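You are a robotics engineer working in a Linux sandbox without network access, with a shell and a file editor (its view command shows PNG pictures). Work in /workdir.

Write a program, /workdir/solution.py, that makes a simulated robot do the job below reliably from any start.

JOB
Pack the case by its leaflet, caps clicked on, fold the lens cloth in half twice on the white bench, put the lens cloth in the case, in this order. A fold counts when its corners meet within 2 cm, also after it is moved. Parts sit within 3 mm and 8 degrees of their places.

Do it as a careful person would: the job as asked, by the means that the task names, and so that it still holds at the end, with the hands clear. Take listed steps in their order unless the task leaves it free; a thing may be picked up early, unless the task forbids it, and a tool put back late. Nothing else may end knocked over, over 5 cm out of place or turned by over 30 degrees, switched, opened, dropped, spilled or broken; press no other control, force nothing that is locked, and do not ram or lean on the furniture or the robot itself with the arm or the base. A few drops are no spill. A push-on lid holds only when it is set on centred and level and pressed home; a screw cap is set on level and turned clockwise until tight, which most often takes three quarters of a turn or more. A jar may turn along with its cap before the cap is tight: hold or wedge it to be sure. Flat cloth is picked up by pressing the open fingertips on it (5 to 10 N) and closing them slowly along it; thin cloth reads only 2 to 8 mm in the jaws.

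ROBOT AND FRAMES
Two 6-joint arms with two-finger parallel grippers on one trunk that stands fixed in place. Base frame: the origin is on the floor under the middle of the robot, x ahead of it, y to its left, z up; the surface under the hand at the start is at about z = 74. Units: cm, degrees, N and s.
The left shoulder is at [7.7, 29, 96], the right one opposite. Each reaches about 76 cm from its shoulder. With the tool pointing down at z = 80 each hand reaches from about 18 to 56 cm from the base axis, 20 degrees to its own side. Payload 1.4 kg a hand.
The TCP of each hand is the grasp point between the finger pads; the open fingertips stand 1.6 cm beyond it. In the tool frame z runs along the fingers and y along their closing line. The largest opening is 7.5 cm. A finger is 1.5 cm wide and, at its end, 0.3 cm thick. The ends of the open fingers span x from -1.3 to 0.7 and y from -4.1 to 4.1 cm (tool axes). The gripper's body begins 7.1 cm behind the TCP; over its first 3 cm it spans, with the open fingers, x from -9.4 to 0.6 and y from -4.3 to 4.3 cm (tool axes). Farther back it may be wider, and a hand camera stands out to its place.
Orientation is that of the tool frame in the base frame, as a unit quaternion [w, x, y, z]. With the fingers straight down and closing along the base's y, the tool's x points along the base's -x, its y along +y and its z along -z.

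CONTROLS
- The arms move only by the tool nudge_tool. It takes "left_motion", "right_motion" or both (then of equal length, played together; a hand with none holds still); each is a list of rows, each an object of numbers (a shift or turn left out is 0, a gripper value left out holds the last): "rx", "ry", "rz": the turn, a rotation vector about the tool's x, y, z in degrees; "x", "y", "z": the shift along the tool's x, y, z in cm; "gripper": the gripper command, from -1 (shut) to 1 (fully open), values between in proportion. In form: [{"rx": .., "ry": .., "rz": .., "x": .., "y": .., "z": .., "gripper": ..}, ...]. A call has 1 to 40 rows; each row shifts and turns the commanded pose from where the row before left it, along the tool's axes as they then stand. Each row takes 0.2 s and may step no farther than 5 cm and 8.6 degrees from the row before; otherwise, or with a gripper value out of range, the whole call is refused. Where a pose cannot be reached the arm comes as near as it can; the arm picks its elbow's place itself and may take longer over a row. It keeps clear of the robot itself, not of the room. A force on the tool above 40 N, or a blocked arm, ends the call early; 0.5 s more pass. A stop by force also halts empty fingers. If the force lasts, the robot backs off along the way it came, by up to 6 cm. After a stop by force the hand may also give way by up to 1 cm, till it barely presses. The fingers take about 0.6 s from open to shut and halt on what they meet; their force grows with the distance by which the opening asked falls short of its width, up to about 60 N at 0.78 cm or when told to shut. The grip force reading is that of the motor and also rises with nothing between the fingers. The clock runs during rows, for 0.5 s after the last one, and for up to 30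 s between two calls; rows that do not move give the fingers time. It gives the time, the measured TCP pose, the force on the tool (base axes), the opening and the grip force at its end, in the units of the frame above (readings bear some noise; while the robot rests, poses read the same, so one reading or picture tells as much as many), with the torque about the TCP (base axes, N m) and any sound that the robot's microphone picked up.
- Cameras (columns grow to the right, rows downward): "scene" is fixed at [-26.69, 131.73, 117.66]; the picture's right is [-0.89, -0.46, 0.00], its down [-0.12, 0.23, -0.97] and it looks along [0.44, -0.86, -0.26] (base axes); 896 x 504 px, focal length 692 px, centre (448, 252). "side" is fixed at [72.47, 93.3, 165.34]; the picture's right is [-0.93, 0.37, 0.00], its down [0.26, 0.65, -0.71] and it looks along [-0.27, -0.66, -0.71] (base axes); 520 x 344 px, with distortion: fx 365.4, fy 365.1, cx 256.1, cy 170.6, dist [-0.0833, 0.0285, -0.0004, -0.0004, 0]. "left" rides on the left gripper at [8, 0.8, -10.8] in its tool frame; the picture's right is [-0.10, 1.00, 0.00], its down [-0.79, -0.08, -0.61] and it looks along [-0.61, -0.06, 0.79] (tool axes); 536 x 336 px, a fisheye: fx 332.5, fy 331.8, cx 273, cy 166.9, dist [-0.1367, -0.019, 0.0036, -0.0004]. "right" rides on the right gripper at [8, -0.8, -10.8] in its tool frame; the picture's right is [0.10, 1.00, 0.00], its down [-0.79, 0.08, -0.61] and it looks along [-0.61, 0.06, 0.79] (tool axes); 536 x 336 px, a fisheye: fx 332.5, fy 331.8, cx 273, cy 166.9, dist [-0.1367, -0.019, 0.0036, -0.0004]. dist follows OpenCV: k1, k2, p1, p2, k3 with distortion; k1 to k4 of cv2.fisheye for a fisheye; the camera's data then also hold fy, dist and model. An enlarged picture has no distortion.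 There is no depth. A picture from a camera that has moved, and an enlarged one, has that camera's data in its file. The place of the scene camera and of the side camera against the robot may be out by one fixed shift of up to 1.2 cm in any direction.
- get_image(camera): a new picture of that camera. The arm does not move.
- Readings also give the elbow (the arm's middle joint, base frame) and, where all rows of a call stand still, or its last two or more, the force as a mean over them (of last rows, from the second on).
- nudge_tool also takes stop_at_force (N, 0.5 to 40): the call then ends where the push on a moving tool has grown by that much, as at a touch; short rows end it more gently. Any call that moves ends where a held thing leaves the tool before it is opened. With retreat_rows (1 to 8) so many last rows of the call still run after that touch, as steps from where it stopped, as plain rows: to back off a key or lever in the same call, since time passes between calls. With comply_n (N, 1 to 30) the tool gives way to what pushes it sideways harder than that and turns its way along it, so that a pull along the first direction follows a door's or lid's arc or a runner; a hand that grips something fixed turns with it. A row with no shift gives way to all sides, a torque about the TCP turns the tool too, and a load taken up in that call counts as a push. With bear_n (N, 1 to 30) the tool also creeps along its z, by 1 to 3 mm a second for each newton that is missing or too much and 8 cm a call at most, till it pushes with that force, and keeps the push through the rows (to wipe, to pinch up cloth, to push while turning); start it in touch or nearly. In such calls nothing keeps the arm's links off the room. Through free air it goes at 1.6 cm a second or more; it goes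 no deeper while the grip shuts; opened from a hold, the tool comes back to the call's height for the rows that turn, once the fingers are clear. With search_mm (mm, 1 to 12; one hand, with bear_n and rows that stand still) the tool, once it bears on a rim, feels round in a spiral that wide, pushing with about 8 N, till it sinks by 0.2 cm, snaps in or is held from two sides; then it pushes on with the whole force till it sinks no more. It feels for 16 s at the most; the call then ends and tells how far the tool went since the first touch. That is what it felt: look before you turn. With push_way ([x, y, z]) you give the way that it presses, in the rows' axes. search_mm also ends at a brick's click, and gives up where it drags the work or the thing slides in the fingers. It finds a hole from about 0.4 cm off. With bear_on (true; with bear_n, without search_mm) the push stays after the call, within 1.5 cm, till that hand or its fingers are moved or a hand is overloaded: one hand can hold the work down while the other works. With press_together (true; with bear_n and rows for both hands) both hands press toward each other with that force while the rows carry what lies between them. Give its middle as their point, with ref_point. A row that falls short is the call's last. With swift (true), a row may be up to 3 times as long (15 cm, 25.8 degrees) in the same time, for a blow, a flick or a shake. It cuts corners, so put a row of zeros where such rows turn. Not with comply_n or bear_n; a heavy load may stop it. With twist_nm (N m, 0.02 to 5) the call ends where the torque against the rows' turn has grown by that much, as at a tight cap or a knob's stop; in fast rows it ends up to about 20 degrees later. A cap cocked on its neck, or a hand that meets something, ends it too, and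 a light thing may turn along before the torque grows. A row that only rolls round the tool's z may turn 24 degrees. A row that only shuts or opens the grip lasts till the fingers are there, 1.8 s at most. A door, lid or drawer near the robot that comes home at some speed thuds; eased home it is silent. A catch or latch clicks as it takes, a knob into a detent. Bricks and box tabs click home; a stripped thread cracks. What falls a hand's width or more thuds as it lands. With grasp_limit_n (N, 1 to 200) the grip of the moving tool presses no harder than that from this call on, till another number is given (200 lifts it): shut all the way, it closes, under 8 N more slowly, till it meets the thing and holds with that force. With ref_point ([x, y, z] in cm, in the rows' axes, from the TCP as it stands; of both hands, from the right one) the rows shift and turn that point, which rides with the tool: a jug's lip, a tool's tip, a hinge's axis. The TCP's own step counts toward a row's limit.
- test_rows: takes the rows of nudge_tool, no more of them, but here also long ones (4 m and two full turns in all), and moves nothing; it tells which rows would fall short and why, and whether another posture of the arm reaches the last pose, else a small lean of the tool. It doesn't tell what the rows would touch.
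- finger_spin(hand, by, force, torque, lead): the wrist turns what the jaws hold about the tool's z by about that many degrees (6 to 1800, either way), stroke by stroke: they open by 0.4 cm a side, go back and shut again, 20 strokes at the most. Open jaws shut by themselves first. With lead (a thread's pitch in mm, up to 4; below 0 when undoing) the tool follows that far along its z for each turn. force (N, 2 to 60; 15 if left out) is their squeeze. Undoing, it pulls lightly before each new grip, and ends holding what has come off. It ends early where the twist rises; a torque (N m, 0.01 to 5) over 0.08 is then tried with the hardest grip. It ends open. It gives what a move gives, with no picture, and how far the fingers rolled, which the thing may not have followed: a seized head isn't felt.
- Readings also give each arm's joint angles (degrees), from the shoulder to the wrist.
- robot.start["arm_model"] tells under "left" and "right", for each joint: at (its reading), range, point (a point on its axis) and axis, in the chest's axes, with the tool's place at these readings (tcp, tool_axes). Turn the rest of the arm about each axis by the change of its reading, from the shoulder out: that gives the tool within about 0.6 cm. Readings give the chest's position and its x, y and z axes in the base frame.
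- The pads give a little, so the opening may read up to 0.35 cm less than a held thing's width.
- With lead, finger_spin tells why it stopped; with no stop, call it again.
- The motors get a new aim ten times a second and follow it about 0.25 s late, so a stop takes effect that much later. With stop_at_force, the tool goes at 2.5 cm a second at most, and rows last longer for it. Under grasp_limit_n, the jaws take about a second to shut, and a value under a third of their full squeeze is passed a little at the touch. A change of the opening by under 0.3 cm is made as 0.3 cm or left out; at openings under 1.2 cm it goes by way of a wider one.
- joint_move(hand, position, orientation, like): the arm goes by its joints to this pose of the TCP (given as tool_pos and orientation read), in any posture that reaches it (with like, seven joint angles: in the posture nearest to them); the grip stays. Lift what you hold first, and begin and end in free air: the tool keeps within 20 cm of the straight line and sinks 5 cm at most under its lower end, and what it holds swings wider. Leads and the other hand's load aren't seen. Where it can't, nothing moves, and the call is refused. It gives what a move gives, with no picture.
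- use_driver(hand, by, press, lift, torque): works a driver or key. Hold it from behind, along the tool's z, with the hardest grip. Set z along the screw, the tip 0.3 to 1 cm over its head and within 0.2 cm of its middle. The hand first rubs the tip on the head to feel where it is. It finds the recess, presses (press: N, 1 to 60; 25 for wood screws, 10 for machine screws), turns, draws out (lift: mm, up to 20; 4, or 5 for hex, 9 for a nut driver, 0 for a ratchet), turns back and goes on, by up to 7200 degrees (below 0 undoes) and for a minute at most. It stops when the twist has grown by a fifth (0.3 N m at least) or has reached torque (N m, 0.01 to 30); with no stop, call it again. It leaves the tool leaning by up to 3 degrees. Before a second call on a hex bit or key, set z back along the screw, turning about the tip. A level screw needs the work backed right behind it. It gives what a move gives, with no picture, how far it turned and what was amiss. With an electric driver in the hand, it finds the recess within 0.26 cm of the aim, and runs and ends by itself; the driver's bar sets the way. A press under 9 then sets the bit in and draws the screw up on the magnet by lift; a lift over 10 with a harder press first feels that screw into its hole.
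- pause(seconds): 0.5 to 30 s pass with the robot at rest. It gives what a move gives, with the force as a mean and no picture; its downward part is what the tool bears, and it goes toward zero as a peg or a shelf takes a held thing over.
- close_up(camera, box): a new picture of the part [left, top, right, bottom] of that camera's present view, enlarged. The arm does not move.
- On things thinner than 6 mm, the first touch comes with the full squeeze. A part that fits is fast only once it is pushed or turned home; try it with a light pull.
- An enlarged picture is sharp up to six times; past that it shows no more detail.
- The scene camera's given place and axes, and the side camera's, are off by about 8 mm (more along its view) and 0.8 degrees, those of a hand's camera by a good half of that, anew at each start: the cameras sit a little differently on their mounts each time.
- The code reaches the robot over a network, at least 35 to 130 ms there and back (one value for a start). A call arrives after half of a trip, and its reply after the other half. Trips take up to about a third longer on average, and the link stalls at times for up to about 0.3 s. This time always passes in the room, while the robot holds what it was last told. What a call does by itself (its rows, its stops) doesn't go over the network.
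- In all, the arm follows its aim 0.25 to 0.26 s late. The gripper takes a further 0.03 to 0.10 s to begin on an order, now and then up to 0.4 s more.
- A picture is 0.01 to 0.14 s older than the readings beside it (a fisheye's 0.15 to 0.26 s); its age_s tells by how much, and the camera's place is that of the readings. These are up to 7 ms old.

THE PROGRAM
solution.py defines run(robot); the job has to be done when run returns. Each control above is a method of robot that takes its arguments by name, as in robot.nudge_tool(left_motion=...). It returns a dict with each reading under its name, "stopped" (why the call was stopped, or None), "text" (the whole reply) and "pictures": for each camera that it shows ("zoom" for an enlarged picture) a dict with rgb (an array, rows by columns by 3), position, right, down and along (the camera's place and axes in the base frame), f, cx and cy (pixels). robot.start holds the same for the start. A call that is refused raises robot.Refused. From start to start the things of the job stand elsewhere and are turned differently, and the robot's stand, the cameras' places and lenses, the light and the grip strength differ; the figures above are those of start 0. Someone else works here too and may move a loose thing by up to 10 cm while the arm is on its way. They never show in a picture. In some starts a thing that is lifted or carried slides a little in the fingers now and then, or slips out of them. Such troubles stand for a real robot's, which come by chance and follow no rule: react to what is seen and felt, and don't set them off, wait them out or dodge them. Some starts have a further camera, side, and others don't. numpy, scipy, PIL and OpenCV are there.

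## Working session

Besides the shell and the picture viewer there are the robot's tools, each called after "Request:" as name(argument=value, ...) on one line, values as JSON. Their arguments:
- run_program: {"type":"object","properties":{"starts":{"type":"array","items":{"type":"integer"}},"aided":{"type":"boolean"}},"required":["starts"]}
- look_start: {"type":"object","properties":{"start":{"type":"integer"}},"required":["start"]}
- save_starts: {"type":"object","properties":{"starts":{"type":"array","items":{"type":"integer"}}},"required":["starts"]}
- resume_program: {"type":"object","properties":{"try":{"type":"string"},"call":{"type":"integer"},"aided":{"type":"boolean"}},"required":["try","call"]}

Start 0 reads:
time_s: 0.0
left_tool_pos: [30.67, 12.94, 95.86]
left_orientation: [0.004, 0.002, 1.0, -0.009]
left_wrist_force: [0.4, -0.3, 0.2]
left_moment: [-0.02, 0.0, 0.01]
left_width: 7.5
left_gripper_force: 0.0
left_joint angles: [30.1, 13.6, 0.0, 94.1, 71.5, 89.3, 29.8]
left_elbow: [13.11, 25.9, 121.71]
right_tool_pos: [30.62, -12.79, 95.8]
right_orientation: [-0.001, -0.003, 1.0, 0.005]
right_wrist_force: [-0.3, -0.4, 0.1]
right_moment: [-0.01, -0.02, 0.02]
right_width: 7.5
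right_gripper_force: 0.1
right_joint angles: [30.4, 14.2, 0.0, 93.5, 72.0, 89.4, 30.1]
right_elbow: [13.32, -25.69, 121.61]
chest position: [-0.01, 0.01, 96.02]
chest axes: [[1.0, -0.0002, 0.0], [0.0002, 1.0, 0.0], [0.0, 0.0, 1.0]]
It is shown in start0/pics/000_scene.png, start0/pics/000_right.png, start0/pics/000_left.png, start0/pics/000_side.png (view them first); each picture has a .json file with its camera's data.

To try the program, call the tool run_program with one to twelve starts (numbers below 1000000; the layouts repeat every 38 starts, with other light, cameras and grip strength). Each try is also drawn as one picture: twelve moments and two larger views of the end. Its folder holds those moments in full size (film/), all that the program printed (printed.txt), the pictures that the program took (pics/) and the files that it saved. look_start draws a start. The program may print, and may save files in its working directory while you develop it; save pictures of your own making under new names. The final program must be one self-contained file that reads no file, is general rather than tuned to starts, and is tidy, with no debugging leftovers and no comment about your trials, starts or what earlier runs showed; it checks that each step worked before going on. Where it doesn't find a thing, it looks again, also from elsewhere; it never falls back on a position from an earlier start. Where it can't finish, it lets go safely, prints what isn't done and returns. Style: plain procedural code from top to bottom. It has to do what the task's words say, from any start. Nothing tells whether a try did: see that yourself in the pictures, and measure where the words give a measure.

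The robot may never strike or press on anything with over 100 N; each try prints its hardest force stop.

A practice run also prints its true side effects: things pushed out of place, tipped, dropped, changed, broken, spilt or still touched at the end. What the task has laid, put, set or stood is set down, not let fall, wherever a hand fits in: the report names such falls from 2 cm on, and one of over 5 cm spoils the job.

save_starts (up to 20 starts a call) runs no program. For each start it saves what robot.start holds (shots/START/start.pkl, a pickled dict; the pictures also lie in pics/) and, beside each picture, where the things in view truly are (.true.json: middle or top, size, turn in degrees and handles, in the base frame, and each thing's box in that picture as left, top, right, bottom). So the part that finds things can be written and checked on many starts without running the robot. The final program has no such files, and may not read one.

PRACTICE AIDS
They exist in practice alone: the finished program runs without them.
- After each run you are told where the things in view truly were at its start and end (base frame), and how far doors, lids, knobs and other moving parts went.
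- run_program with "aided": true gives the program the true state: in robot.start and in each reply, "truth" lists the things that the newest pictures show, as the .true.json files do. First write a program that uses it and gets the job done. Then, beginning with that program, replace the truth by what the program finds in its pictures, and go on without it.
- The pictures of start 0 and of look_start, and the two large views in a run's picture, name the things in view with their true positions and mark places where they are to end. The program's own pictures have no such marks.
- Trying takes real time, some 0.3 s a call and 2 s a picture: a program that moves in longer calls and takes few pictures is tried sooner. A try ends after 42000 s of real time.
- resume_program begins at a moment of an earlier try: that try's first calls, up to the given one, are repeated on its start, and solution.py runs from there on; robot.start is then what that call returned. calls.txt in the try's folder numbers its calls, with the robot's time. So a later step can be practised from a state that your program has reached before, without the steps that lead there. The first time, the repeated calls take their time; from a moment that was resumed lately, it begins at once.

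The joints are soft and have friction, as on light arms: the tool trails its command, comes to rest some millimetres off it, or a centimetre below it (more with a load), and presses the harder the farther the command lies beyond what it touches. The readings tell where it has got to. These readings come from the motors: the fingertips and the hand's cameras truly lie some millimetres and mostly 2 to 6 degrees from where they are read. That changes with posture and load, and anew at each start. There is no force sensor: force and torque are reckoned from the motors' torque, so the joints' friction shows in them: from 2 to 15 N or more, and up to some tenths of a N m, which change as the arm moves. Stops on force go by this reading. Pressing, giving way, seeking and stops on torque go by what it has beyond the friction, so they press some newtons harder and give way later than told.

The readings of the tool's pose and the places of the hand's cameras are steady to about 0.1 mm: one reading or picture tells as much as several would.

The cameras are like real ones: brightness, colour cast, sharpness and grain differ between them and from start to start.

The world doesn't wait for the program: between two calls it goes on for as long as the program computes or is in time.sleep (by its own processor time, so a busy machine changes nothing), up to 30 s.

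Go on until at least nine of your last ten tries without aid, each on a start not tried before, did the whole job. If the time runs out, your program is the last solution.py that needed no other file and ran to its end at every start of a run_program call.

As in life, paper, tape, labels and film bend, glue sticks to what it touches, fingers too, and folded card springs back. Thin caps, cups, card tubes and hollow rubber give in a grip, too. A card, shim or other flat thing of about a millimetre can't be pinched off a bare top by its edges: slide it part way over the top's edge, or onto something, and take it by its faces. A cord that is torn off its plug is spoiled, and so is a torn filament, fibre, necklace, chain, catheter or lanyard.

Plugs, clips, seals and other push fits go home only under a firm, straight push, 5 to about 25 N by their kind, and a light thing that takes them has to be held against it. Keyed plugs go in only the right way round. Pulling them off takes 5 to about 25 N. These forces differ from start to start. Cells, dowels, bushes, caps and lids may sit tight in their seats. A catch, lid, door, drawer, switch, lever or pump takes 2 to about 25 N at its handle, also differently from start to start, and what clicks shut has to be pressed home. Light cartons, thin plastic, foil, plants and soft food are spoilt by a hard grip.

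```bash
cd /workdir; ls -laR . | head -60; for f in start0/pics/*.json; do echo $f; cat $f; echo; done
```

```text
.:
total 16
drwxr-xr-x  4 agent agent 4096 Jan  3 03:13 .
drwxr-xr-x 22 root  root  4096 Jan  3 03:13 ..
drwxr-xr-x  2 agent agent 4096 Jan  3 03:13 pics
drwxr-xr-x  3 agent agent 4096 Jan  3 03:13 start0

./pics:
total 8
drwxr-xr-x 2 agent agent 4096 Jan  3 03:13 .
drwxr-xr-x 4 agent agent 4096 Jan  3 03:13 ..

./start0:
total 12
drwxr-xr-x 3 agent agent 4096 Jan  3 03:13 .
drwxr-xr-x 4 agent agent 4096 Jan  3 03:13 ..
drwxr-xr-x 2 agent agent 4096 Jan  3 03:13 pics

./start0/pics:
total 1340
drwxr-xr-x 2 agent agent   4096 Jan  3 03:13 .
drwxr-xr-x 3 agent agent   4096 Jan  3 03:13 ..
-rw-r--r-- 1 agent agent    273 Jan  1  1970 000_left.json
-rw-r--r-- 1 agent agent 224226 Jan  1  1970 000_left.png
-rw-r--r-- 1 agent agent    273 Jan  1  1970 000_right.json
-rw-r--r-- 1 agent agent 266455 Jan  1  1970 000_right.png
-rw-r--r-- 1 agent agent    198 Jan  1  1970 000_scene.json
-rw-r--r-- 1 agent agent 608739 Jan  1  1970 000_scene.png
-rw-r--r-- 1 agent agent    275 Jan  1  1970 000_side.json
-rw-r--r-- 1 agent agent 238269 Jan  1  1970 000_side.png
start0/pics/000_left.json
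{"position": [22.79, 14.0, 106.58], "right": [0.101, 0.9947, -0.0165], "down": [0.7816, -0.0691, 0.6199], "along": [0.6155, -0.0755, -0.7845], "f": 332.5, "cx": 273.0, "cy": 166.9, "fy": 331.8, "dist": [-0.1367, -0.019, 0.0036, -0.0004], "model": "fisheye", "age_s": 0.183}
start0/pics/000_right.json
{"position": [22.64, -13.88, 106.62], "right": [-0.1038, 0.9946, 0.011], "down": [0.7862, 0.0753, 0.6134], "along": [0.6093, 0.0723, -0.7897], "f": 332.5, "cx": 273.0, "cy": 166.9, "fy": 331.8, "dist": [-0.1367, -0.019, 0.0036, -0.0004], "model": "fisheye", "age_s": 0.188}
start0/pics/000_scene.json
{"position": [-26.69, 131.73, 117.66], "right": [-0.8897, -0.4566, 0.0], "down": [-0.1196, 0.2331, -0.9651], "along": [0.4407, -0.8586, -0.262], "f": 692.4, "cx": 448.0, "cy": 252.0, "age_s": 0.045}
start0/pics/000_side.json
{"position": [72.47, 93.3, 165.34], "right": [-0.9273, 0.3744, 0.0], "down": [0.2643, 0.6548, -0.7081], "along": [-0.2651, -0.6566, -0.7061], "f": 365.4, "cx": 256.1, "cy": 170.6, "fy": 365.1, "dist": [-0.0833, 0.0285, -0.0004, -0.0004, 0], "model": "radial", "age_s": 0.065}
```

View /workdir/start0/pics/000_scene.png

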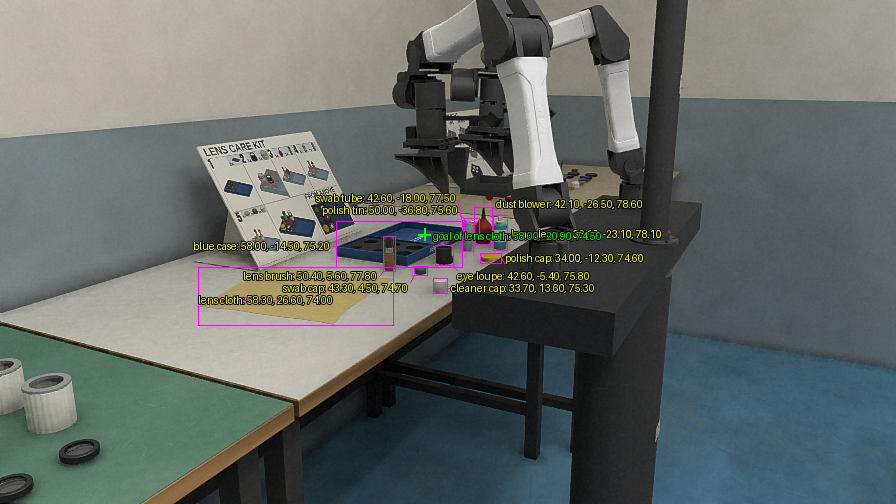

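View /workdir/start0/pics/000_right.png

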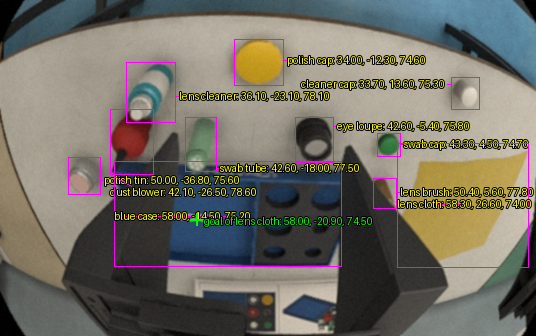

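View /workdir/start0/pics/000_left.png

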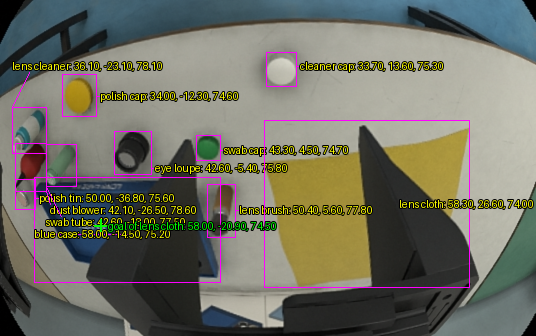

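View /workdir/start0/pics/000_side.png

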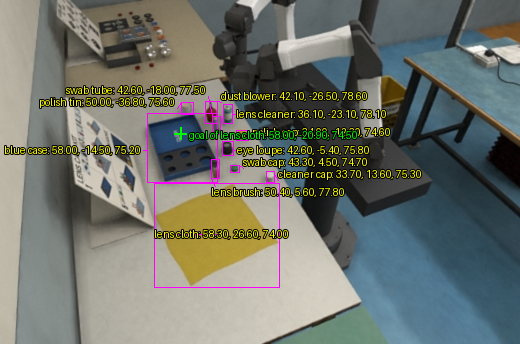

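Request:
save_starts(starts=[0,1,2,3,4,5,6,7,8,9,10,11,12,13,14,15,16,17,18,19])

```text
shots/0: start.pkl, pics/000_scene.true.json, pics/000_right.true.json, pics/000_left.true.json, pics/000_side.true.json
shots/1: start.pkl, pics/000_scene.true.json, pics/000_right.true.json, pics/000_left.true.json, pics/000_side.true.json
shots/2: start.pkl, pics/000_scene.true.json, pics/000_right.true.json, pics/000_left.true.json, pics/000_side.true.json
shots/3: start.pkl, pics/000_scene.true.json, pics/000_right.true.json, pics/000_left.true.json, pics/000_side.true.json
shots/4: start.pkl, pics/000_scene.true.json, pics/000_right.true.json, pics/000_left.true.json, pics/000_side.true.json
shots/5: start.pkl, pics/000_scene.true.json, pics/000_right.true.json, pics/000_left.true.json, pics/000_side.true.json
shots/6: start.pkl, pics/000_scene.true.json, pics/000_right.true.json, pics/000_left.true.json, pics/000_side.true.json
shots/7: start.pkl, pics/000_scene.true.json, pics/000_right.true.json, pics/000_left.true.json, pics/000_side.true.json
shots/8: start.pkl, pics/000_scene.true.json, pics/000_right.true.json, pics/000_left.true.json, pics/000_side.true.json
shots/9: start.pkl, pics/000_scene.true.json, pics/000_right.true.json, pics/000_left.true.json, pics/000_side.true.json
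shots/10: start.pkl, pics/000_scene.true.json, pics/000_right.true.json, pics/000_left.true.json, pics/000_side.true.json
shots/11: start.pkl, pics/000_scene.true.json, pics/000_right.true.json, pics/000_left.true.json, pics/000_side.true.json
shots/12: start.pkl, pics/000_scene.true.json, pics/000_right.true.json, pics/000_left.true.json, pics/000_side.true.json
shots/13: start.pkl, pics/000_scene.true.json, pics/000_right.true.json, pics/000_left.true.json, pics/000_side.true.json
shots/14: start.pkl, pics/000_scene.true.json, pics/000_right.true.json, pics/000_left.true.json, pics/000_side.true.json
shots/15: start.pkl, pics/000_scene.true.json, pics/000_right.true.json, pics/000_left.true.json, pics/000_side.true.json
shots/16: start.pkl, pics/000_scene.true.json, pics/000_right.true.json, pics/000_left.true.json, pics/000_side.true.json
shots/17: start.pkl, pics/000_scene.true.json, pics/000_right.true.json, pics/000_left.true.json, pics/000_side.true.json
shots/18: start.pkl, pics/000_scene.true.json, pics/000_right.true.json, pics/000_left.true.json, pics/000_side.true.json
shots/19: start.pkl, pics/000_scene.true.json, pics/000_right.true.json, pics/000_left.true.json, pics/000_side.true.json
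```

```bash
cd /workdir; nproc; free -g; python3 -c "import cv2, scipy, numpy, PIL; print(cv2.__version__, scipy.__version__, numpy.__version__, PIL.__version__)"; python3 --version; pip list 2>/dev/null | head -50
```

```text
2
               total        used        free      shared  buff/cache   available
Mem:               3           0           3           0           0           3
Swap:              0           0           0
4.12.0 1.16.1 2.3.5 12.3.0
Python 3.13.15
```

Request:
save_starts(starts=[20,21,22,23,24,25,26,27,28,29,30,31,32,33,34,35,36,37])

```text
shots/20: start.pkl, pics/000_scene.true.json, pics/000_right.true.json, pics/000_left.true.json, pics/000_side.true.json
shots/21: start.pkl, pics/000_scene.true.json, pics/000_right.true.json, pics/000_left.true.json, pics/000_side.true.json
shots/22: start.pkl, pics/000_scene.true.json, pics/000_right.true.json, pics/000_left.true.json, pics/000_side.true.json
shots/23: start.pkl, pics/000_scene.true.json, pics/000_right.true.json, pics/000_left.true.json, pics/000_side.true.json
shots/24: start.pkl, pics/000_scene.true.json, pics/000_right.true.json, pics/000_left.true.json, pics/000_side.true.json
shots/25: start.pkl, pics/000_scene.true.json, pics/000_right.true.json, pics/000_left.true.json, pics/000_side.true.json
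shots/26: start.pkl, pics/000_scene.true.json, pics/000_right.true.json, pics/000_left.true.json, pics/000_side.true.json
shots/27: start.pkl, pics/000_scene.true.json, pics/000_right.true.json, pics/000_left.true.json, pics/000_side.true.json
shots/28: start.pkl, pics/000_scene.true.json, pics/000_right.true.json, pics/000_left.true.json, pics/000_side.true.json
shots/29: start.pkl, pics/000_scene.true.json, pics/000_right.true.json, pics/000_left.true.json, pics/000_side.true.json
shots/30: start.pkl, pics/000_scene.true.json, pics/000_right.true.json, pics/000_left.true.json, pics/000_side.true.json
shots/31: start.pkl, pics/000_scene.true.json, pics/000_right.true.json, pics/000_left.true.json, pics/000_side.true.json
shots/32: start.pkl, pics/000_scene.true.json, pics/000_right.true.json, pics/000_left.true.json, pics/000_side.true.json
shots/33: start.pkl, pics/000_scene.true.json, pics/000_right.true.json, pics/000_left.true.json, pics/000_side.true.json
shots/34: start.pkl, pics/000_scene.true.json, pics/000_right.true.json, pics/000_left.true.json, pics/000_side.true.json
shots/35: start.pkl, pics/000_scene.true.json, pics/000_right.true.json, pics/000_left.true.json, pics/000_side.true.json
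shots/36: start.pkl, pics/000_scene.true.json, pics/000_right.true.json, pics/000_left.true.json, pics/000_side.true.json
shots/37: start.pkl, pics/000_scene.true.json, pics/000_right.true.json, pics/000_left.true.json, pics/000_side.true.json
```

```bash
cd /workdir; ls -R shots/0; cat shots/0/pics/000_scene.true.json; echo; python3 -c "
import pickle
d=pickle.load(open('shots/0/start.pkl','rb'))
for k,v in d.items():
    if k=='pictures':
        for c,p in v.items(): print(c,{a:(b.shape if a=='rgb' else b) for a,b in p.items()})
    else: print(k,':',v)
"
```

```text
shots/0:
pics
start.pkl

shots/0/pics:
000_left.json
000_left.png
000_left.true.json
000_right.json
000_right.png
000_right.true.json
000_scene.json
000_scene.png
000_scene.true.json
000_side.json
000_side.png
000_side.true.json
{"time_s": 0.0, "things": [{"name": "polish tin", "centre": [50.0, -36.8, 75.6], "size": [4.6, 4.6, 3.2], "yaw": -76.0, "tilt": 0, "foot_top_z": [74.0, 77.2], "box": [464, 218, 479, 233]}, {"name": "eye loupe", "centre": [42.6, -5.4, 75.8], "size": [4.2, 4.2, 3.6], "yaw": 135.0, "tilt": 0, "foot_top_z": [74.0, 77.6], "box": [435, 245, 453, 265]}, {"name": "lens brush", "centre": [50.4, 5.6, 77.8], "size": [2.3, 2.3, 7.6], "yaw": 85.0, "tilt": 0, "foot_top_z": [74.0, 81.6], "box": [383, 236, 395, 271]}, {"name": "dust blower", "centre": [42.1, -26.5, 78.6], "size": [4.5, 4.5, 9.2], "yaw": -91.0, "tilt": 0, "foot_top_z": [74.0, 83.2], "box": [474, 207, 492, 244]}, {"name": "swab tube", "centre": [42.6, -18.0, 77.5], "size": [2.6, 2.6, 6.9], "yaw": 134.0, "tilt": 0, "foot_top_z": [74.0, 80.9], "box": [462, 222, 473, 251]}, {"name": "lens cleaner", "centre": [36.1, -23.1, 78.1], "size": [3.4, 3.4, 8.2], "yaw": 18.0, "tilt": 0, "foot_top_z": [74.0, 82.2], "box": [493, 215, 507, 250]},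 {"name": "cleaner cap", "centre": [33.7, 13.6, 75.3], "size": [2.9, 2.9, 2.6], "yaw": 55.0, "tilt": 0, "foot_top_z": [74.0, 76.6], "box": [433, 278, 447, 293]}, {"name": "swab cap", "centre": [43.3, 4.5, 74.7], "size": [2.8, 2.8, 1.4], "yaw": -6.0, "tilt": 0, "foot_top_z": [74.0, 75.4], "box": [414, 266, 427, 275]}, {"name": "polish cap", "centre": [34.0, -12.3, 74.6], "size": [4.8, 4.8, 1.2], "yaw": -91.0, "tilt": 0, "foot_top_z": [74.0, 75.2], "box": [480, 253, 501, 263]}, {"name": "lens cloth", "centre": [58.3, 26.6, 74.0], "corners": [[74.1, 14.9, 74.1], [69.6, 42.7, 74.1], [41.6, 38.7, 74.1], [46.1, 10.9, 74.1]], "top_z": 74.2, "own_corners": [[41.6, 38.7, 74.1], [46.1, 10.9, 74.1], [74.1, 14.9, 74.1], [69.6, 42.7, 74.1]], "lies_open": 1.0, "box": [198, 267, 393, 325]}, {"name": "white bench", "top": [64.0, 3.5, 74.0], "size": [119.0, 68.0], "yaw": -90.0}, {"name": "case", "top": [58.0, -20.9, 74.5], "size": [18.4, 18.4], "yaw": -90.0}, {"name": "blue case", "centre": [58.0, -14.5, 75.2], "size": [32.2, 19.4, 2.4], "yaw": -90.0, "tilt": 0, "foot_top_z": [74.0, 76.4], "box": [336, 221, 462, 267]}]}
stopped : None
text : time_s: 0.0
left_tool_pos: [30.67, 12.94, 95.86]
left_orientation: [0.004, 0.002, 1.0, -0.009]
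left_wrist_force: [0.4, -0.3, 0.2]
left_moment: [-0.02, 0.0, 0.01]
left_width: 7.5
left_gripper_force: 0.0
left_joint angles: [30.1, 13.6, 0.0, 94.1, 71.5, 89.3, 29.8]
left_elbow: [13.11, 25.9, 121.71]
right_tool_pos: [30.62, -12.79, 95.8]
right_orientation: [-0.001, -0.003, 1.0, 0.005]
right_wrist_force: [-0.3, -0.4, 0.1]
right_moment: [-0.01, -0.02, 0.02]
right_width: 7.5
right_gripper_force: 0.1
right_joint angles: [30.4, 14.2, 0.0, 93.5, 72.0, 89.4, 30.1]
right_elbow: [13.32, -25.69, 121.61]
chest position: [-0.01, 0.01, 96.02]
chest axes: [[1.0, -0.0002, 0.0], [0.0002, 1.0, 0.0], [0.0, 0.0, 1.0]]
time_s : 0.0
left_tool_pos : [30.67, 12.94, 95.86]
left_orientation : [0.004, 0.002, 1.0, -0.009]
left_wrist_force : [0.4, -0.3, 0.2]
left_moment : [-0.02, 0.0, 0.01]
left_width : 7.5
left_gripper_force : 0.0
left_joint angles : [30.1, 13.6, 0.0, 94.1, 71.5, 89.3, 29.8]
left_elbow : [13.11, 25.9, 121.71]
right_tool_pos : [30.62, -12.79, 95.8]
right_orientation : [-0.001, -0.003, 1.0, 0.005]
right_wrist_force : [-0.3, -0.4, 0.1]
right_moment : [-0.01, -0.02, 0.02]
right_width : 7.5
right_gripper_force : 0.1
right_joint angles : [30.4, 14.2, 0.0, 93.5, 72.0, 89.4, 30.1]
right_elbow : [13.32, -25.69, 121.61]
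chest position : [-0.01, 0.01, 96.02]
chest axes : [[1.0, -0.0002, 0.0], [0.0002, 1.0, 0.0], [0.0, 0.0, 1.0]]
scene {'position': array([-26.69, 131.73, 117.66]), 'right': array([-0.8897, -0.4566,  0.    ]), 'down': array([-0.1196,  0.2331, -0.9651]), 'along': array([ 0.4407, -0.8586, -0.262 ]), 'f': 692.4, 'cx': 448.0, 'cy': 252.0, 'age_s': 0.045, 'rgb': (504, 896, 3)}
right {'position': array([ 22.64, -13.88, 106.62]), 'right': array([-0.1038,  0.9946,  0.011 ]), 'down': array([0.7862, 0.0753, 0.6134]), 'along': array([ 0.6093,  0.0723, -0.7897]), 'f': 332.5, 'cx': 273.0, 'cy': 166.9, 'fy': 331.8, 'dist': array([-0.1367, -0.019 ,  0.0036, -0.0004]), 'model': 'fisheye', 'age_s': 0.188, 'rgb': (336, 536, 3)}
left {'position': array([ 22.79,  14.  , 106.58]), 'right': array([ 0.101 ,  0.9947, -0.0165]), 'down': array([ 0.7816, -0.0691,  0.6199]), 'along': array([ 0.6155, -0.0755, -0.7845]), 'f': 332.5, 'cx': 273.0, 'cy': 166.9, 'fy': 331.8, 'dist': array([-0.1367, -0.019 ,  0.0036, -0.0004]), 'model': 'fisheye', 'age_s': 0.183, 'rgb': (336, 536, 3)}
side {'position': array([ 72.47,  93.3 , 165.34]), 'right': array([-0.9273,  0.3744,  0.    ]), 'down': array([ 0.2643,  0.6548, -0.7081]), 'along': array([-0.2651, -0.6566, -0.7061]), 'f': 365.4, 'cx': 256.1, 'cy': 170.6, 'fy': 365.1, 'dist': array([-0.0833,  0.0285, -0.0004, -0.0004,  0.    ]), 'model': 'radial', 'age_s': 0.065, 'rgb': (344, 520, 3)}
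arm_model : {'left': {'at': [30.07, 13.61, 0.0, 94.14, 71.45, 89.32, 29.82], 'range': [[-148.0, 173.0], [-88.0, 118.0], [0.0, 0.0], [2.0, 175.0], [-88.0, 88.0], [2.0, 178.0], [-118.0, 118.0]], 'point': [[6.0, 30.0, -4.09], [7.73, 29.0, 0.0], [7.73, 29.0, 0.0], [13.11, 25.88, 25.66], [34.88, 13.28, 23.91], [38.39, 11.25, 16.56], [34.99, 13.17, 12.98]], 'axis': [[0.0, 0.0, -1.0], [0.501, 0.8654, 0.0], [0.0, 0.0, 0.0], [0.501, 0.8654, 0.0], [0.501, 0.8654, 0.0], [0.8653, -0.501, 0.0139], [-0.0061, 0.0173, 0.9998]], 'slides': [False, False, False, False, False, False, False], 'tcp': [30.67, 12.96, -0.15], 'tool_axes': [[-1.0, 0.0044, -0.0062], [0.0045, 0.9998, -0.0173], [0.0061, -0.0173, -0.9998]]}, 'right': {'at': [30.41, 14.24, 0.0, 93.52, 71.99, 89.43, 30.11], 'range': [[-148.0, 173.0], [-88.0, 118.0], [0.0, 0.0], [2.0, 175.0], [-88.0, 88.0], [2.0, 178.0], [-118.0, 118.0]], 'point': [[6.0, -30.0, -4.09], [7.72, -28.99, 0.0], [7.72, -28.99, 0.0], [13.32, -25.7, 25.59], [35.02, -12.96, 23.83], [38.46, -10.95, 16.45], [35.05, -12.91, 12.9]], 'axis': [[0.0, 0.0, 1.0], [-0.5062, 0.8624, 0.0], [0.0, 0.0, 0.0], [-0.5062, 0.8624, 0.0], [-0.5062, 0.8624, 0.0], [-0.8624, -0.5062, -0.0045], [-0.0012, 0.0109, -0.9999]], 'slides': [False, False, False, False, False, False, False], 'tcp': [30.63, -12.79, -0.19], 'tool_axes': [[-1.0, -0.0053, 0.0012], [-0.0053, 0.9999, 0.0109], [-0.0012, 0.0109, -0.9999]]}}
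```

```bash
cd /workdir; cat > summ.py <<'E'
import json,glob,pickle
for s in range(38):
    T={}
    cams=[]
    for c in ['scene','right','left','side']:
        try:
            for t in json.load(open(f'shots/{s}/pics/000_{c}.true.json'))['things']: T[t['name']]=t
            cams.append(c)
        except Exception as e: pass
    d=pickle.load(open(f'shots/{s}/start.pkl','rb'))
    print('==',s,cams,d['left_tool_pos'],d['right_tool_pos'],d['pictures']['scene']['position'],d['pictures']['scene']['f'], d['pictures'].get('side',{}).get('position'))
    for n,t in T.items():
        print('   ',n,t.get('centre',t.get('top')),t.get('size'),t.get('yaw'),t.get('corners',''))
E
python3 summ.py > summ.txt; head -150 summ.txt
```

```text
== 0 ['scene', 'right', 'left', 'side'] [30.67, 12.94, 95.86] [30.62, -12.79, 95.8] [-26.69 131.73 117.66] 692.4 [ 72.47  93.3  165.34]
    polish tin [50.0, -36.8, 75.6] [4.6, 4.6, 3.2] -76.0 
    eye loupe [42.6, -5.4, 75.8] [4.2, 4.2, 3.6] 135.0 
    lens brush [50.4, 5.6, 77.8] [2.3, 2.3, 7.6] 85.0 
    dust blower [42.1, -26.5, 78.6] [4.5, 4.5, 9.2] -91.0 
    swab tube [42.6, -18.0, 77.5] [2.6, 2.6, 6.9] 134.0 
    lens cleaner [36.1, -23.1, 78.1] [3.4, 3.4, 8.2] 18.0 
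    cleaner cap [33.7, 13.6, 75.3] [2.9, 2.9, 2.6] 55.0 
    swab cap [43.3, 4.5, 74.7] [2.8, 2.8, 1.4] -6.0 
    polish cap [34.0, -12.3, 74.6] [4.8, 4.8, 1.2] -91.0 
    lens cloth [58.3, 26.6, 74.0] None None [[74.1, 14.9, 74.1], [69.6, 42.7, 74.1], [41.6, 38.7, 74.1], [46.1, 10.9, 74.1]]
    white bench [64.0, 3.5, 74.0] [119.0, 68.0] -90.0 
    case [58.0, -20.9, 74.5] [18.4, 18.4] -90.0 
    blue case [58.0, -14.5, 75.2] [32.2, 19.4, 2.4] -90.0 
== 1 ['scene', 'right', 'left', 'side'] [30.4, 14.41, 95.8] [32.2, -9.36, 95.84] [  -3.79 -133.04  117.62] 692.4 [ 82.65  81.57 179.57]
    polish tin [42.4, -23.5, 75.6] [4.6, 4.6, 3.2] -41.0 
    eye loupe [42.0, -5.8, 75.8] [4.2, 4.2, 3.6] 174.0 
    lens brush [38.9, 3.0, 77.8] [2.3, 2.3, 7.6] -133.0 
    dust blower [56.3, -32.6, 78.6] [4.5, 4.5, 9.2] 122.0 
    swab tube [37.0, 11.0, 77.5] [2.6, 2.6, 6.9] -70.0 
    lens cleaner [44.4, 10.0, 78.1] [3.4, 3.4, 8.2] 159.0 
    cleaner cap [44.2, 3.6, 75.3] [2.9, 2.9, 2.6] 179.0 
    swab cap [35.8, -3.3, 74.7] [2.8, 2.8, 1.4] -80.0 
    polish cap [31.0, -17.2, 74.6] [4.8, 4.8, 1.2] -64.0 
    lens cloth [51.8, 36.0, 74.0] None None [[70.5, 30.3, 74.1], [57.1, 55.0, 74.1], [31.9, 41.8, 74.1], [45.4, 17.2, 74.1]]
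    white bench [64.0, 8.5, 74.0] [119.0, 68.0] -90.0 
    case [58.0, -15.9, 74.5] [18.4, 18.4] -90.0 
    blue case [58.0, -9.5, 75.2] [32.2, 19.4, 2.4] -90.0 
== 2 ['scene', 'right', 'left', 'side'] [30.49, 12.56, 95.82] [31.11, -12.0, 95.86] [   3.67 -106.08  113.49] 632.2 [ 23.86 -95.56 206.07]
    polish tin [32.6, -22.6, 75.6] [4.6, 4.6, 3.2] 166.0 
    eye loupe [41.4, -40.7, 75.8] [4.2, 4.2, 3.6] 97.0 
    lens brush [21.5, -10.8, 77.8] [2.3, 2.3, 7.6] -116.0 
    dust blower [25.6, -33.8, 78.6] [4.5, 4.5, 9.2] 62.0 
    swab tube [23.6, 0.8, 77.5] [2.6, 2.6, 6.9] -37.0 
    lens cleaner [33.2, -13.3, 78.1] [3.4, 3.4, 8.2] -110.0 
    cleaner cap [32.9, 4.2, 75.3] [2.9, 2.9, 2.6] -62.0 
    swab cap [28.1, -8.2, 74.7] [2.8, 2.8, 1.4] 176.0 
    polish cap [24.5, -19.0, 74.6] [4.8, 4.8, 1.2] 15.0 
    lens cloth [42.8, 28.2, 74.0] None None [[60.5, 19.9, 74.1], [50.7, 46.2, 74.1], [23.9, 36.8, 74.1], [33.8, 10.5, 74.1]]
    white bench [54.0, 3.5, 74.0] [119.0, 68.0] -90.0 
    case [48.0, -20.9, 74.5] [18.4, 18.4] -90.0 
    blue case [48.0, -14.5, 75.2] [32.2, 19.4, 2.4] -90.0 
    leaflet [74.6, -13.3, 87.3] [42.0, 19.3, 26.5] -86.0 
== 3 ['scene', 'right', 'left', 'side'] [25.72, 9.87, 100.37] [34.51, -18.99, 95.77] [ -7.7  103.56 116.82] 631.3 [  5.72 -90.14 147.61]
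    polish tin [36.9, -25.2, 75.6] [4.6, 4.6, 3.2] 74.0 
    eye loupe [28.5, -16.0, 75.8] [4.2, 4.2, 3.6] 165.0 
    lens brush [30.0, -2.8, 77.8] [2.3, 2.3, 7.6] -88.0 
    dust blower [41.2, -35.3, 78.6] [4.5, 4.5, 9.2] -59.0 
    swab tube [30.7, -26.0, 77.5] [2.6, 2.6, 6.9] 82.0 
    lens cleaner [38.5, -1.5, 78.1] [3.4, 3.4, 8.2] 165.0 
    cleaner cap [30.7, 6.8, 75.3] [2.9, 2.9, 2.6] -12.0 
    swab cap [35.6, -8.3, 74.7] [2.8, 2.8, 1.4] -61.0 
    polish cap [35.6, -15.6, 74.6] [4.8, 4.8, 1.2] 8.0 
    lens cloth [47.3, 30.1, 74.0] None None [[63.3, 18.6, 74.1], [58.5, 46.3, 74.1], [30.4, 42.0, 74.1], [35.3, 14.3, 74.1]]
    white bench [59.0, 3.5, 74.0] [119.0, 68.0] -90.0 
    case [53.0, -20.9, 74.5] [18.4, 18.4] -90.0 
    blue case [53.0, -14.5, 75.2] [32.2, 19.4, 2.4] -90.0 
    leaflet [76.4, -11.3, 87.3] [42.0, 19.3, 26.5] -90.0 
== 4 ['scene', 'right', 'left', 'side'] [27.3, 3.76, 95.88] [33.55, -21.0, 95.82] [ -4.79 -96.5  136.46] 692.4 [ 80.2   92.56 154.95]
    polish tin [31.2, -34.3, 75.6] [4.6, 4.6, 3.2] -82.0 
    eye loupe [37.9, -22.4, 75.8] [4.2, 4.2, 3.6] -93.0 
    lens brush [37.7, -28.2, 77.8] [2.3, 2.3, 7.6] 51.0 
    dust blower [34.0, -43.2, 78.6] [4.5, 4.5, 9.2] 106.0 
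    swab tube [38.0, -8.8, 77.5] [2.6, 2.6, 6.9] -84.0 
    lens cleaner [29.7, -26.4, 78.1] [3.4, 3.4, 8.2] -116.0 
    cleaner cap [36.3, -3.0, 75.3] [2.9, 2.9, 2.6] 171.0 
    swab cap [28.4, -4.0, 74.7] [2.8, 2.8, 1.4] -64.0 
    polish cap [29.4, -19.3, 74.6] [4.8, 4.8, 1.2] -78.0 
    lens cloth [47.6, 25.7, 74.0] None None [[61.6, 39.5, 74.1], [33.2, 40.5, 74.1], [32.8, 12.4, 74.1], [61.1, 11.4, 74.1]]
    white bench [59.0, -1.5, 74.0] [119.0, 68.0] -90.0 
    case [53.0, -25.9, 74.5] [18.4, 18.4] -90.0 
    blue case [53.0, -19.5, 75.2] [32.2, 19.4, 2.4] -90.0 
== 5 ['scene', 'right', 'left', 'side'] [31.69, 10.39, 97.89] [34.25, -19.55, 95.81] [ -6.96  99.29 133.75] 562.0 [-1.0000e-01 -1.1182e+02  1.7967e+02]
    polish tin [38.4, -30.8, 75.6] [4.6, 4.6, 3.2] 38.0 
    eye loupe [37.1, -14.2, 75.8] [4.2, 4.2, 3.6] -1.0 
    lens brush [30.1, -13.9, 77.8] [2.3, 2.3, 7.6] -83.0 
    dust blower [44.8, -44.4, 78.6] [4.5, 4.5, 9.2] 178.0 
    swab tube [28.4, -23.6, 77.5] [2.6, 2.6, 6.9] 72.0 
    lens cleaner [37.7, -4.5, 78.1] [3.4, 3.4, 8.2] 145.0 
    cleaner cap [31.8, 7.7, 75.3] [2.9, 2.9, 2.6] 27.0 
    swab cap [33.0, 2.2, 74.7] [2.8, 2.8, 1.4] 22.0 
    polish cap [36.9, -22.5, 74.6] [4.8, 4.8, 1.2] -29.0 
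    lens cloth [47.9, 27.9, 74.0] None None [[62.5, 14.7, 74.1], [60.8, 42.8, 74.1], [32.5, 41.6, 74.1], [34.2, 13.5, 74.1]]
    white bench [59.0, 3.5, 74.0] [119.0, 68.0] -90.0 
    case [53.0, -20.9, 74.5] [18.4, 18.4] -90.0 
    blue case [53.0, -14.5, 75.2] [32.2, 19.4, 2.4] -90.0 
== 6 ['scene', 'right', 'left', 'side'] [31.16, 11.84, 95.9] [35.08, -18.23, 95.82] [ -9.34  96.57 112.15] 679.4 [ -18.64 -100.68  170.04]
    polish tin [41.8, -21.6, 75.6] [4.6, 4.6, 3.2] -82.0 
    eye loupe [39.5, 15.6, 75.8] [4.2, 4.2, 3.6] -176.0 
    lens brush [47.9, -7.6, 77.8] [2.3, 2.3, 7.6] -89.0 
    dust blower [49.9, -42.2, 78.6] [4.5, 4.5, 9.2] 51.0 
    swab tube [46.8, -27.7, 77.5] [2.6, 2.6, 6.9] -31.0 
    lens cleaner [49.0, 2.8, 78.1] [3.4, 3.4, 8.2] 37.0 
    cleaner cap [42.3, 2.3, 75.3] [2.9, 2.9, 2.6] 174.0 
    swab cap [39.9, -7.7, 74.7] [2.8, 2.8, 1.4] -107.0 
    polish cap [47.0, -13.1, 74.6] [4.8, 4.8, 1.2] -7.0 
    lens cloth [54.9, 25.3, 74.0] None None [[69.9, 12.6, 74.1], [67.3, 40.6, 74.1], [39.0, 38.5, 74.1], [41.6, 10.4, 74.1]]
    white bench [69.0, 3.5, 74.0] [119.0, 68.0] -90.0 
    case [63.0, -20.9, 74.5] [18.4, 18.4] -90.0 
    blue case [63.0, -14.5, 75.2] [32.2, 19.4, 2.4] -90.0 
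== 7 ['scene', 'right', 'left', 'side'] [27.2, 3.87, 99.28] [31.58, -30.4, 95.79] [  -0.31 -107.55  132.28] 637.1 [ 74.85  71.88 171.31]
    polish tin [43.4, -37.6, 75.6] [4.6, 4.6, 3.2] 42.0 
    eye loupe [34.4, -46.5, 75.8] [4.2, 4.2, 3.6] 152.0 
    lens brush [44.0, -51.9, 77.8] [2.3, 2.3, 7.6] -9.0 
    dust blower [35.2, -36.9, 78.6] [4.5, 4.5, 9.2] -162.0 
    swab tube [35.6, -5.1, 77.5] [2.6, 2.6, 6.9] -11.0 
    lens cleaner [41.9, -13.5, 78.1] [3.4, 3.4, 8.2] -81.0 
    cleaner cap [32.6, -11.4, 75.3] [2.9, 2.9, 2.6] 15.0 
    swab cap [36.3, -22.3, 74.7] [2.8, 2.8, 1.4] -86.0 
    polish cap [42.9, -28.5, 74.6] [4.8, 4.8, 1.2] -90.0 
    lens cloth [51.3, 12.5, 74.0] None None [[67.0, 24.3, 74.1], [39.1, 29.1, 74.1], [34.8, 1.3, 74.1], [62.7, -3.5, 74.1]]
    white bench [64.0, -11.5, 74.0] [119.0, 68.0] -90.0 
    case [58.0, -35.9, 74.5] [18.4, 18.4] -90.0 
    blue case [58.0, -29.5, 75.2] [32.2, 19.4, 2.4] -90.0 
== 8 ['scene', 'right', 'left', 'side'] [30.66, 11.91, 95.91] [26.9, -45.6, 95.58] [-14.1  141.84 127.15] 692.4 [ 15.67 -50.56 186.14]
    polish tin [41.1, -10.8, 75.6] [4.6, 4.6, 3.2] -3.0 
    eye loupe [34.8, -17.7, 75.8] [4.2, 4.2, 3.6] 104.0 
    lens brush [42.3, -1.6, 77.8] [2.3, 2.3, 7.6] 65.0 
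    dust blower [47.3, -39.2, 78.6] [4.5, 4.5, 9.2] 63.0 
    swab tube [33.3, -25.3, 77.5] [2.6, 2.6, 6.9] -130.0 
    lens cleaner [42.4, -24.7, 78.1] [3.4, 3.4, 8.2] -38.0 
    cleaner cap [41.7, 9.1, 75.3] [2.9, 2.9, 2.6] -91.0 
    swab cap [32.6, 3.0, 74.7] [2.8, 2.8, 1.4] 162.0 
    polish cap [43.9, -18.2, 74.6] [4.8, 4.8, 1.2] 85.0 
    lens cloth [54.9, 33.3, 74.0] None None [[71.0, 22.0, 74.1], [65.9, 49.7, 74.1], [37.9, 45.0, 74.1], [43.1, 17.3, 74.1]]
    white bench [64.0, 8.5, 74.0] [119.0, 68.0] -90.0 
    case [58.0, -15.9, 74.5] [18.4, 18.4] -90.0 
    blue case [58.0, -9.5, 75.2] [32.2, 19.4, 2.4] -90.0 
== 9 ['scene', 'right', 'left', 'side'] [27.01, 5.4, 95.81] [34.02, -19.99, 95.81] [   2.89 -105.01  112.01] 692.4 [ 81.06  64.57 184.04]
    polish tin [53.3, -41.5, 75.6] [4.6, 4.6, 3.2] -95.0 
    eye loupe [44.3, -42.1, 75.8] [4.2, 4.2, 3.6] -132.0 
    lens brush [38.7, -37.8, 77.8] [2.3, 2.3, 7.6] -90.0 
    dust blower [41.2, -32.2, 78.6] [4.5, 4.5, 9.2] -104.0 
    swab tube [43.7, -1.0, 77.5] [2.6, 2.6, 6.9] 175.0 
    lens cleaner [43.8, -10.0, 78.1] [3.4, 3.4, 8.2] -67.0 
    cleaner cap [37.1, -3.0, 75.3] [2.9, 2.9, 2.6] 165.0 
    swab cap [37.5, -13.6, 74.7] [2.8, 2.8, 1.4] -15.0 
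    polish cap [40.8, -20.0, 74.6] [4.8, 4.8, 1.2] -3.0 
    lens cloth [46.6, 22.4, 74.0] None None [[61.9, 10.1, 74.1], [58.6, 38.0, 74.1], [30.4, 35.2, 74.1], [33.7, 7.2, 74.1]]
    white bench [64.0, -1.5, 74.0] [119.0, 68.0] -90.0 
    case [58.0, -25.9, 74.5] [18.4, 18.4] -90.0 
    blue case [58.0, -19.5, 75.2] [32.2, 19.4, 2.4] -90.0 
== 10 ['scene', 'right', 'left', 'side'] [35.78, 17.14, 95.85] [29.72, -15.29, 98.1] [  16.69 -134.54  123.56] 692.4 [  -8.37 -147.65  180.87]
    polish tin [55.2, -37.2, 75.6] [4.6, 4.6, 3.2] -91.0 
    eye loupe [40.8, -20.8, 75.8] [4.2, 4.2, 3.6] 139.0 
    lens brush [49.8, 3.7, 77.8] [2.3, 2.3, 7.6] -177.0 
    dust blower [47.3, -28.2, 78.6] [4.5, 4.5, 9.2] -171.0 
    swab tube [41.3, -34.6, 77.5] [2.6, 2.6, 6.9] 176.0 
    lens cleaner [48.4, -9.7, 78.1] [3.4, 3.4, 8.2] 58.0 
    cleaner cap [38.2, 10.6, 75.3] [2.9, 2.9, 2.6] -22.0 
```

```bash
cd /workdir; mkdir -p v; cat > mont.py <<'E'
import sys,cv2,numpy as np
def mont(files,cols,out,scale=1.0,labels=None):
    ims=[cv2.imread(f) if isinstance(f,str) else f for f in files]
    h=max(i.shape[0] for i in ims);w=max(i.shape[1] for i in ims)
    rows=(len(ims)+cols-1)//cols
    M=np.zeros((rows*h,cols*w,3),np.uint8)
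    for k,i in enumerate(ims):
        i=i.copy()
        l=labels[k] if labels else (files[k][-28:] if isinstance(files[k],str) else str(k))
        cv2.putText(i,str(l),(4,14),0,0.45,(0,0,0),3);cv2.putText(i,str(l),(4,14),0,0.45,(255,255,255),1)
        M[k//cols*h:k//cols*h+i.shape[0],k%cols*w:k%cols*w+i.shape[1]]=i
    if scale!=1:M=cv2.resize(M,None,fx=scale,fy=scale,interpolation=cv2.INTER_AREA if scale<1 else cv2.INTER_CUBIC)
    cv2.imwrite(out,M)
if __name__=='__main__':
    mont(sys.argv[4:],int(sys.argv[1]),sys.argv[3],float(sys.argv[2]))
E
python3 mont.py 2 1 v/a.png shots/{0,1,2,3,4,5}/pics/000_scene.png
```

```text
(no output)
```

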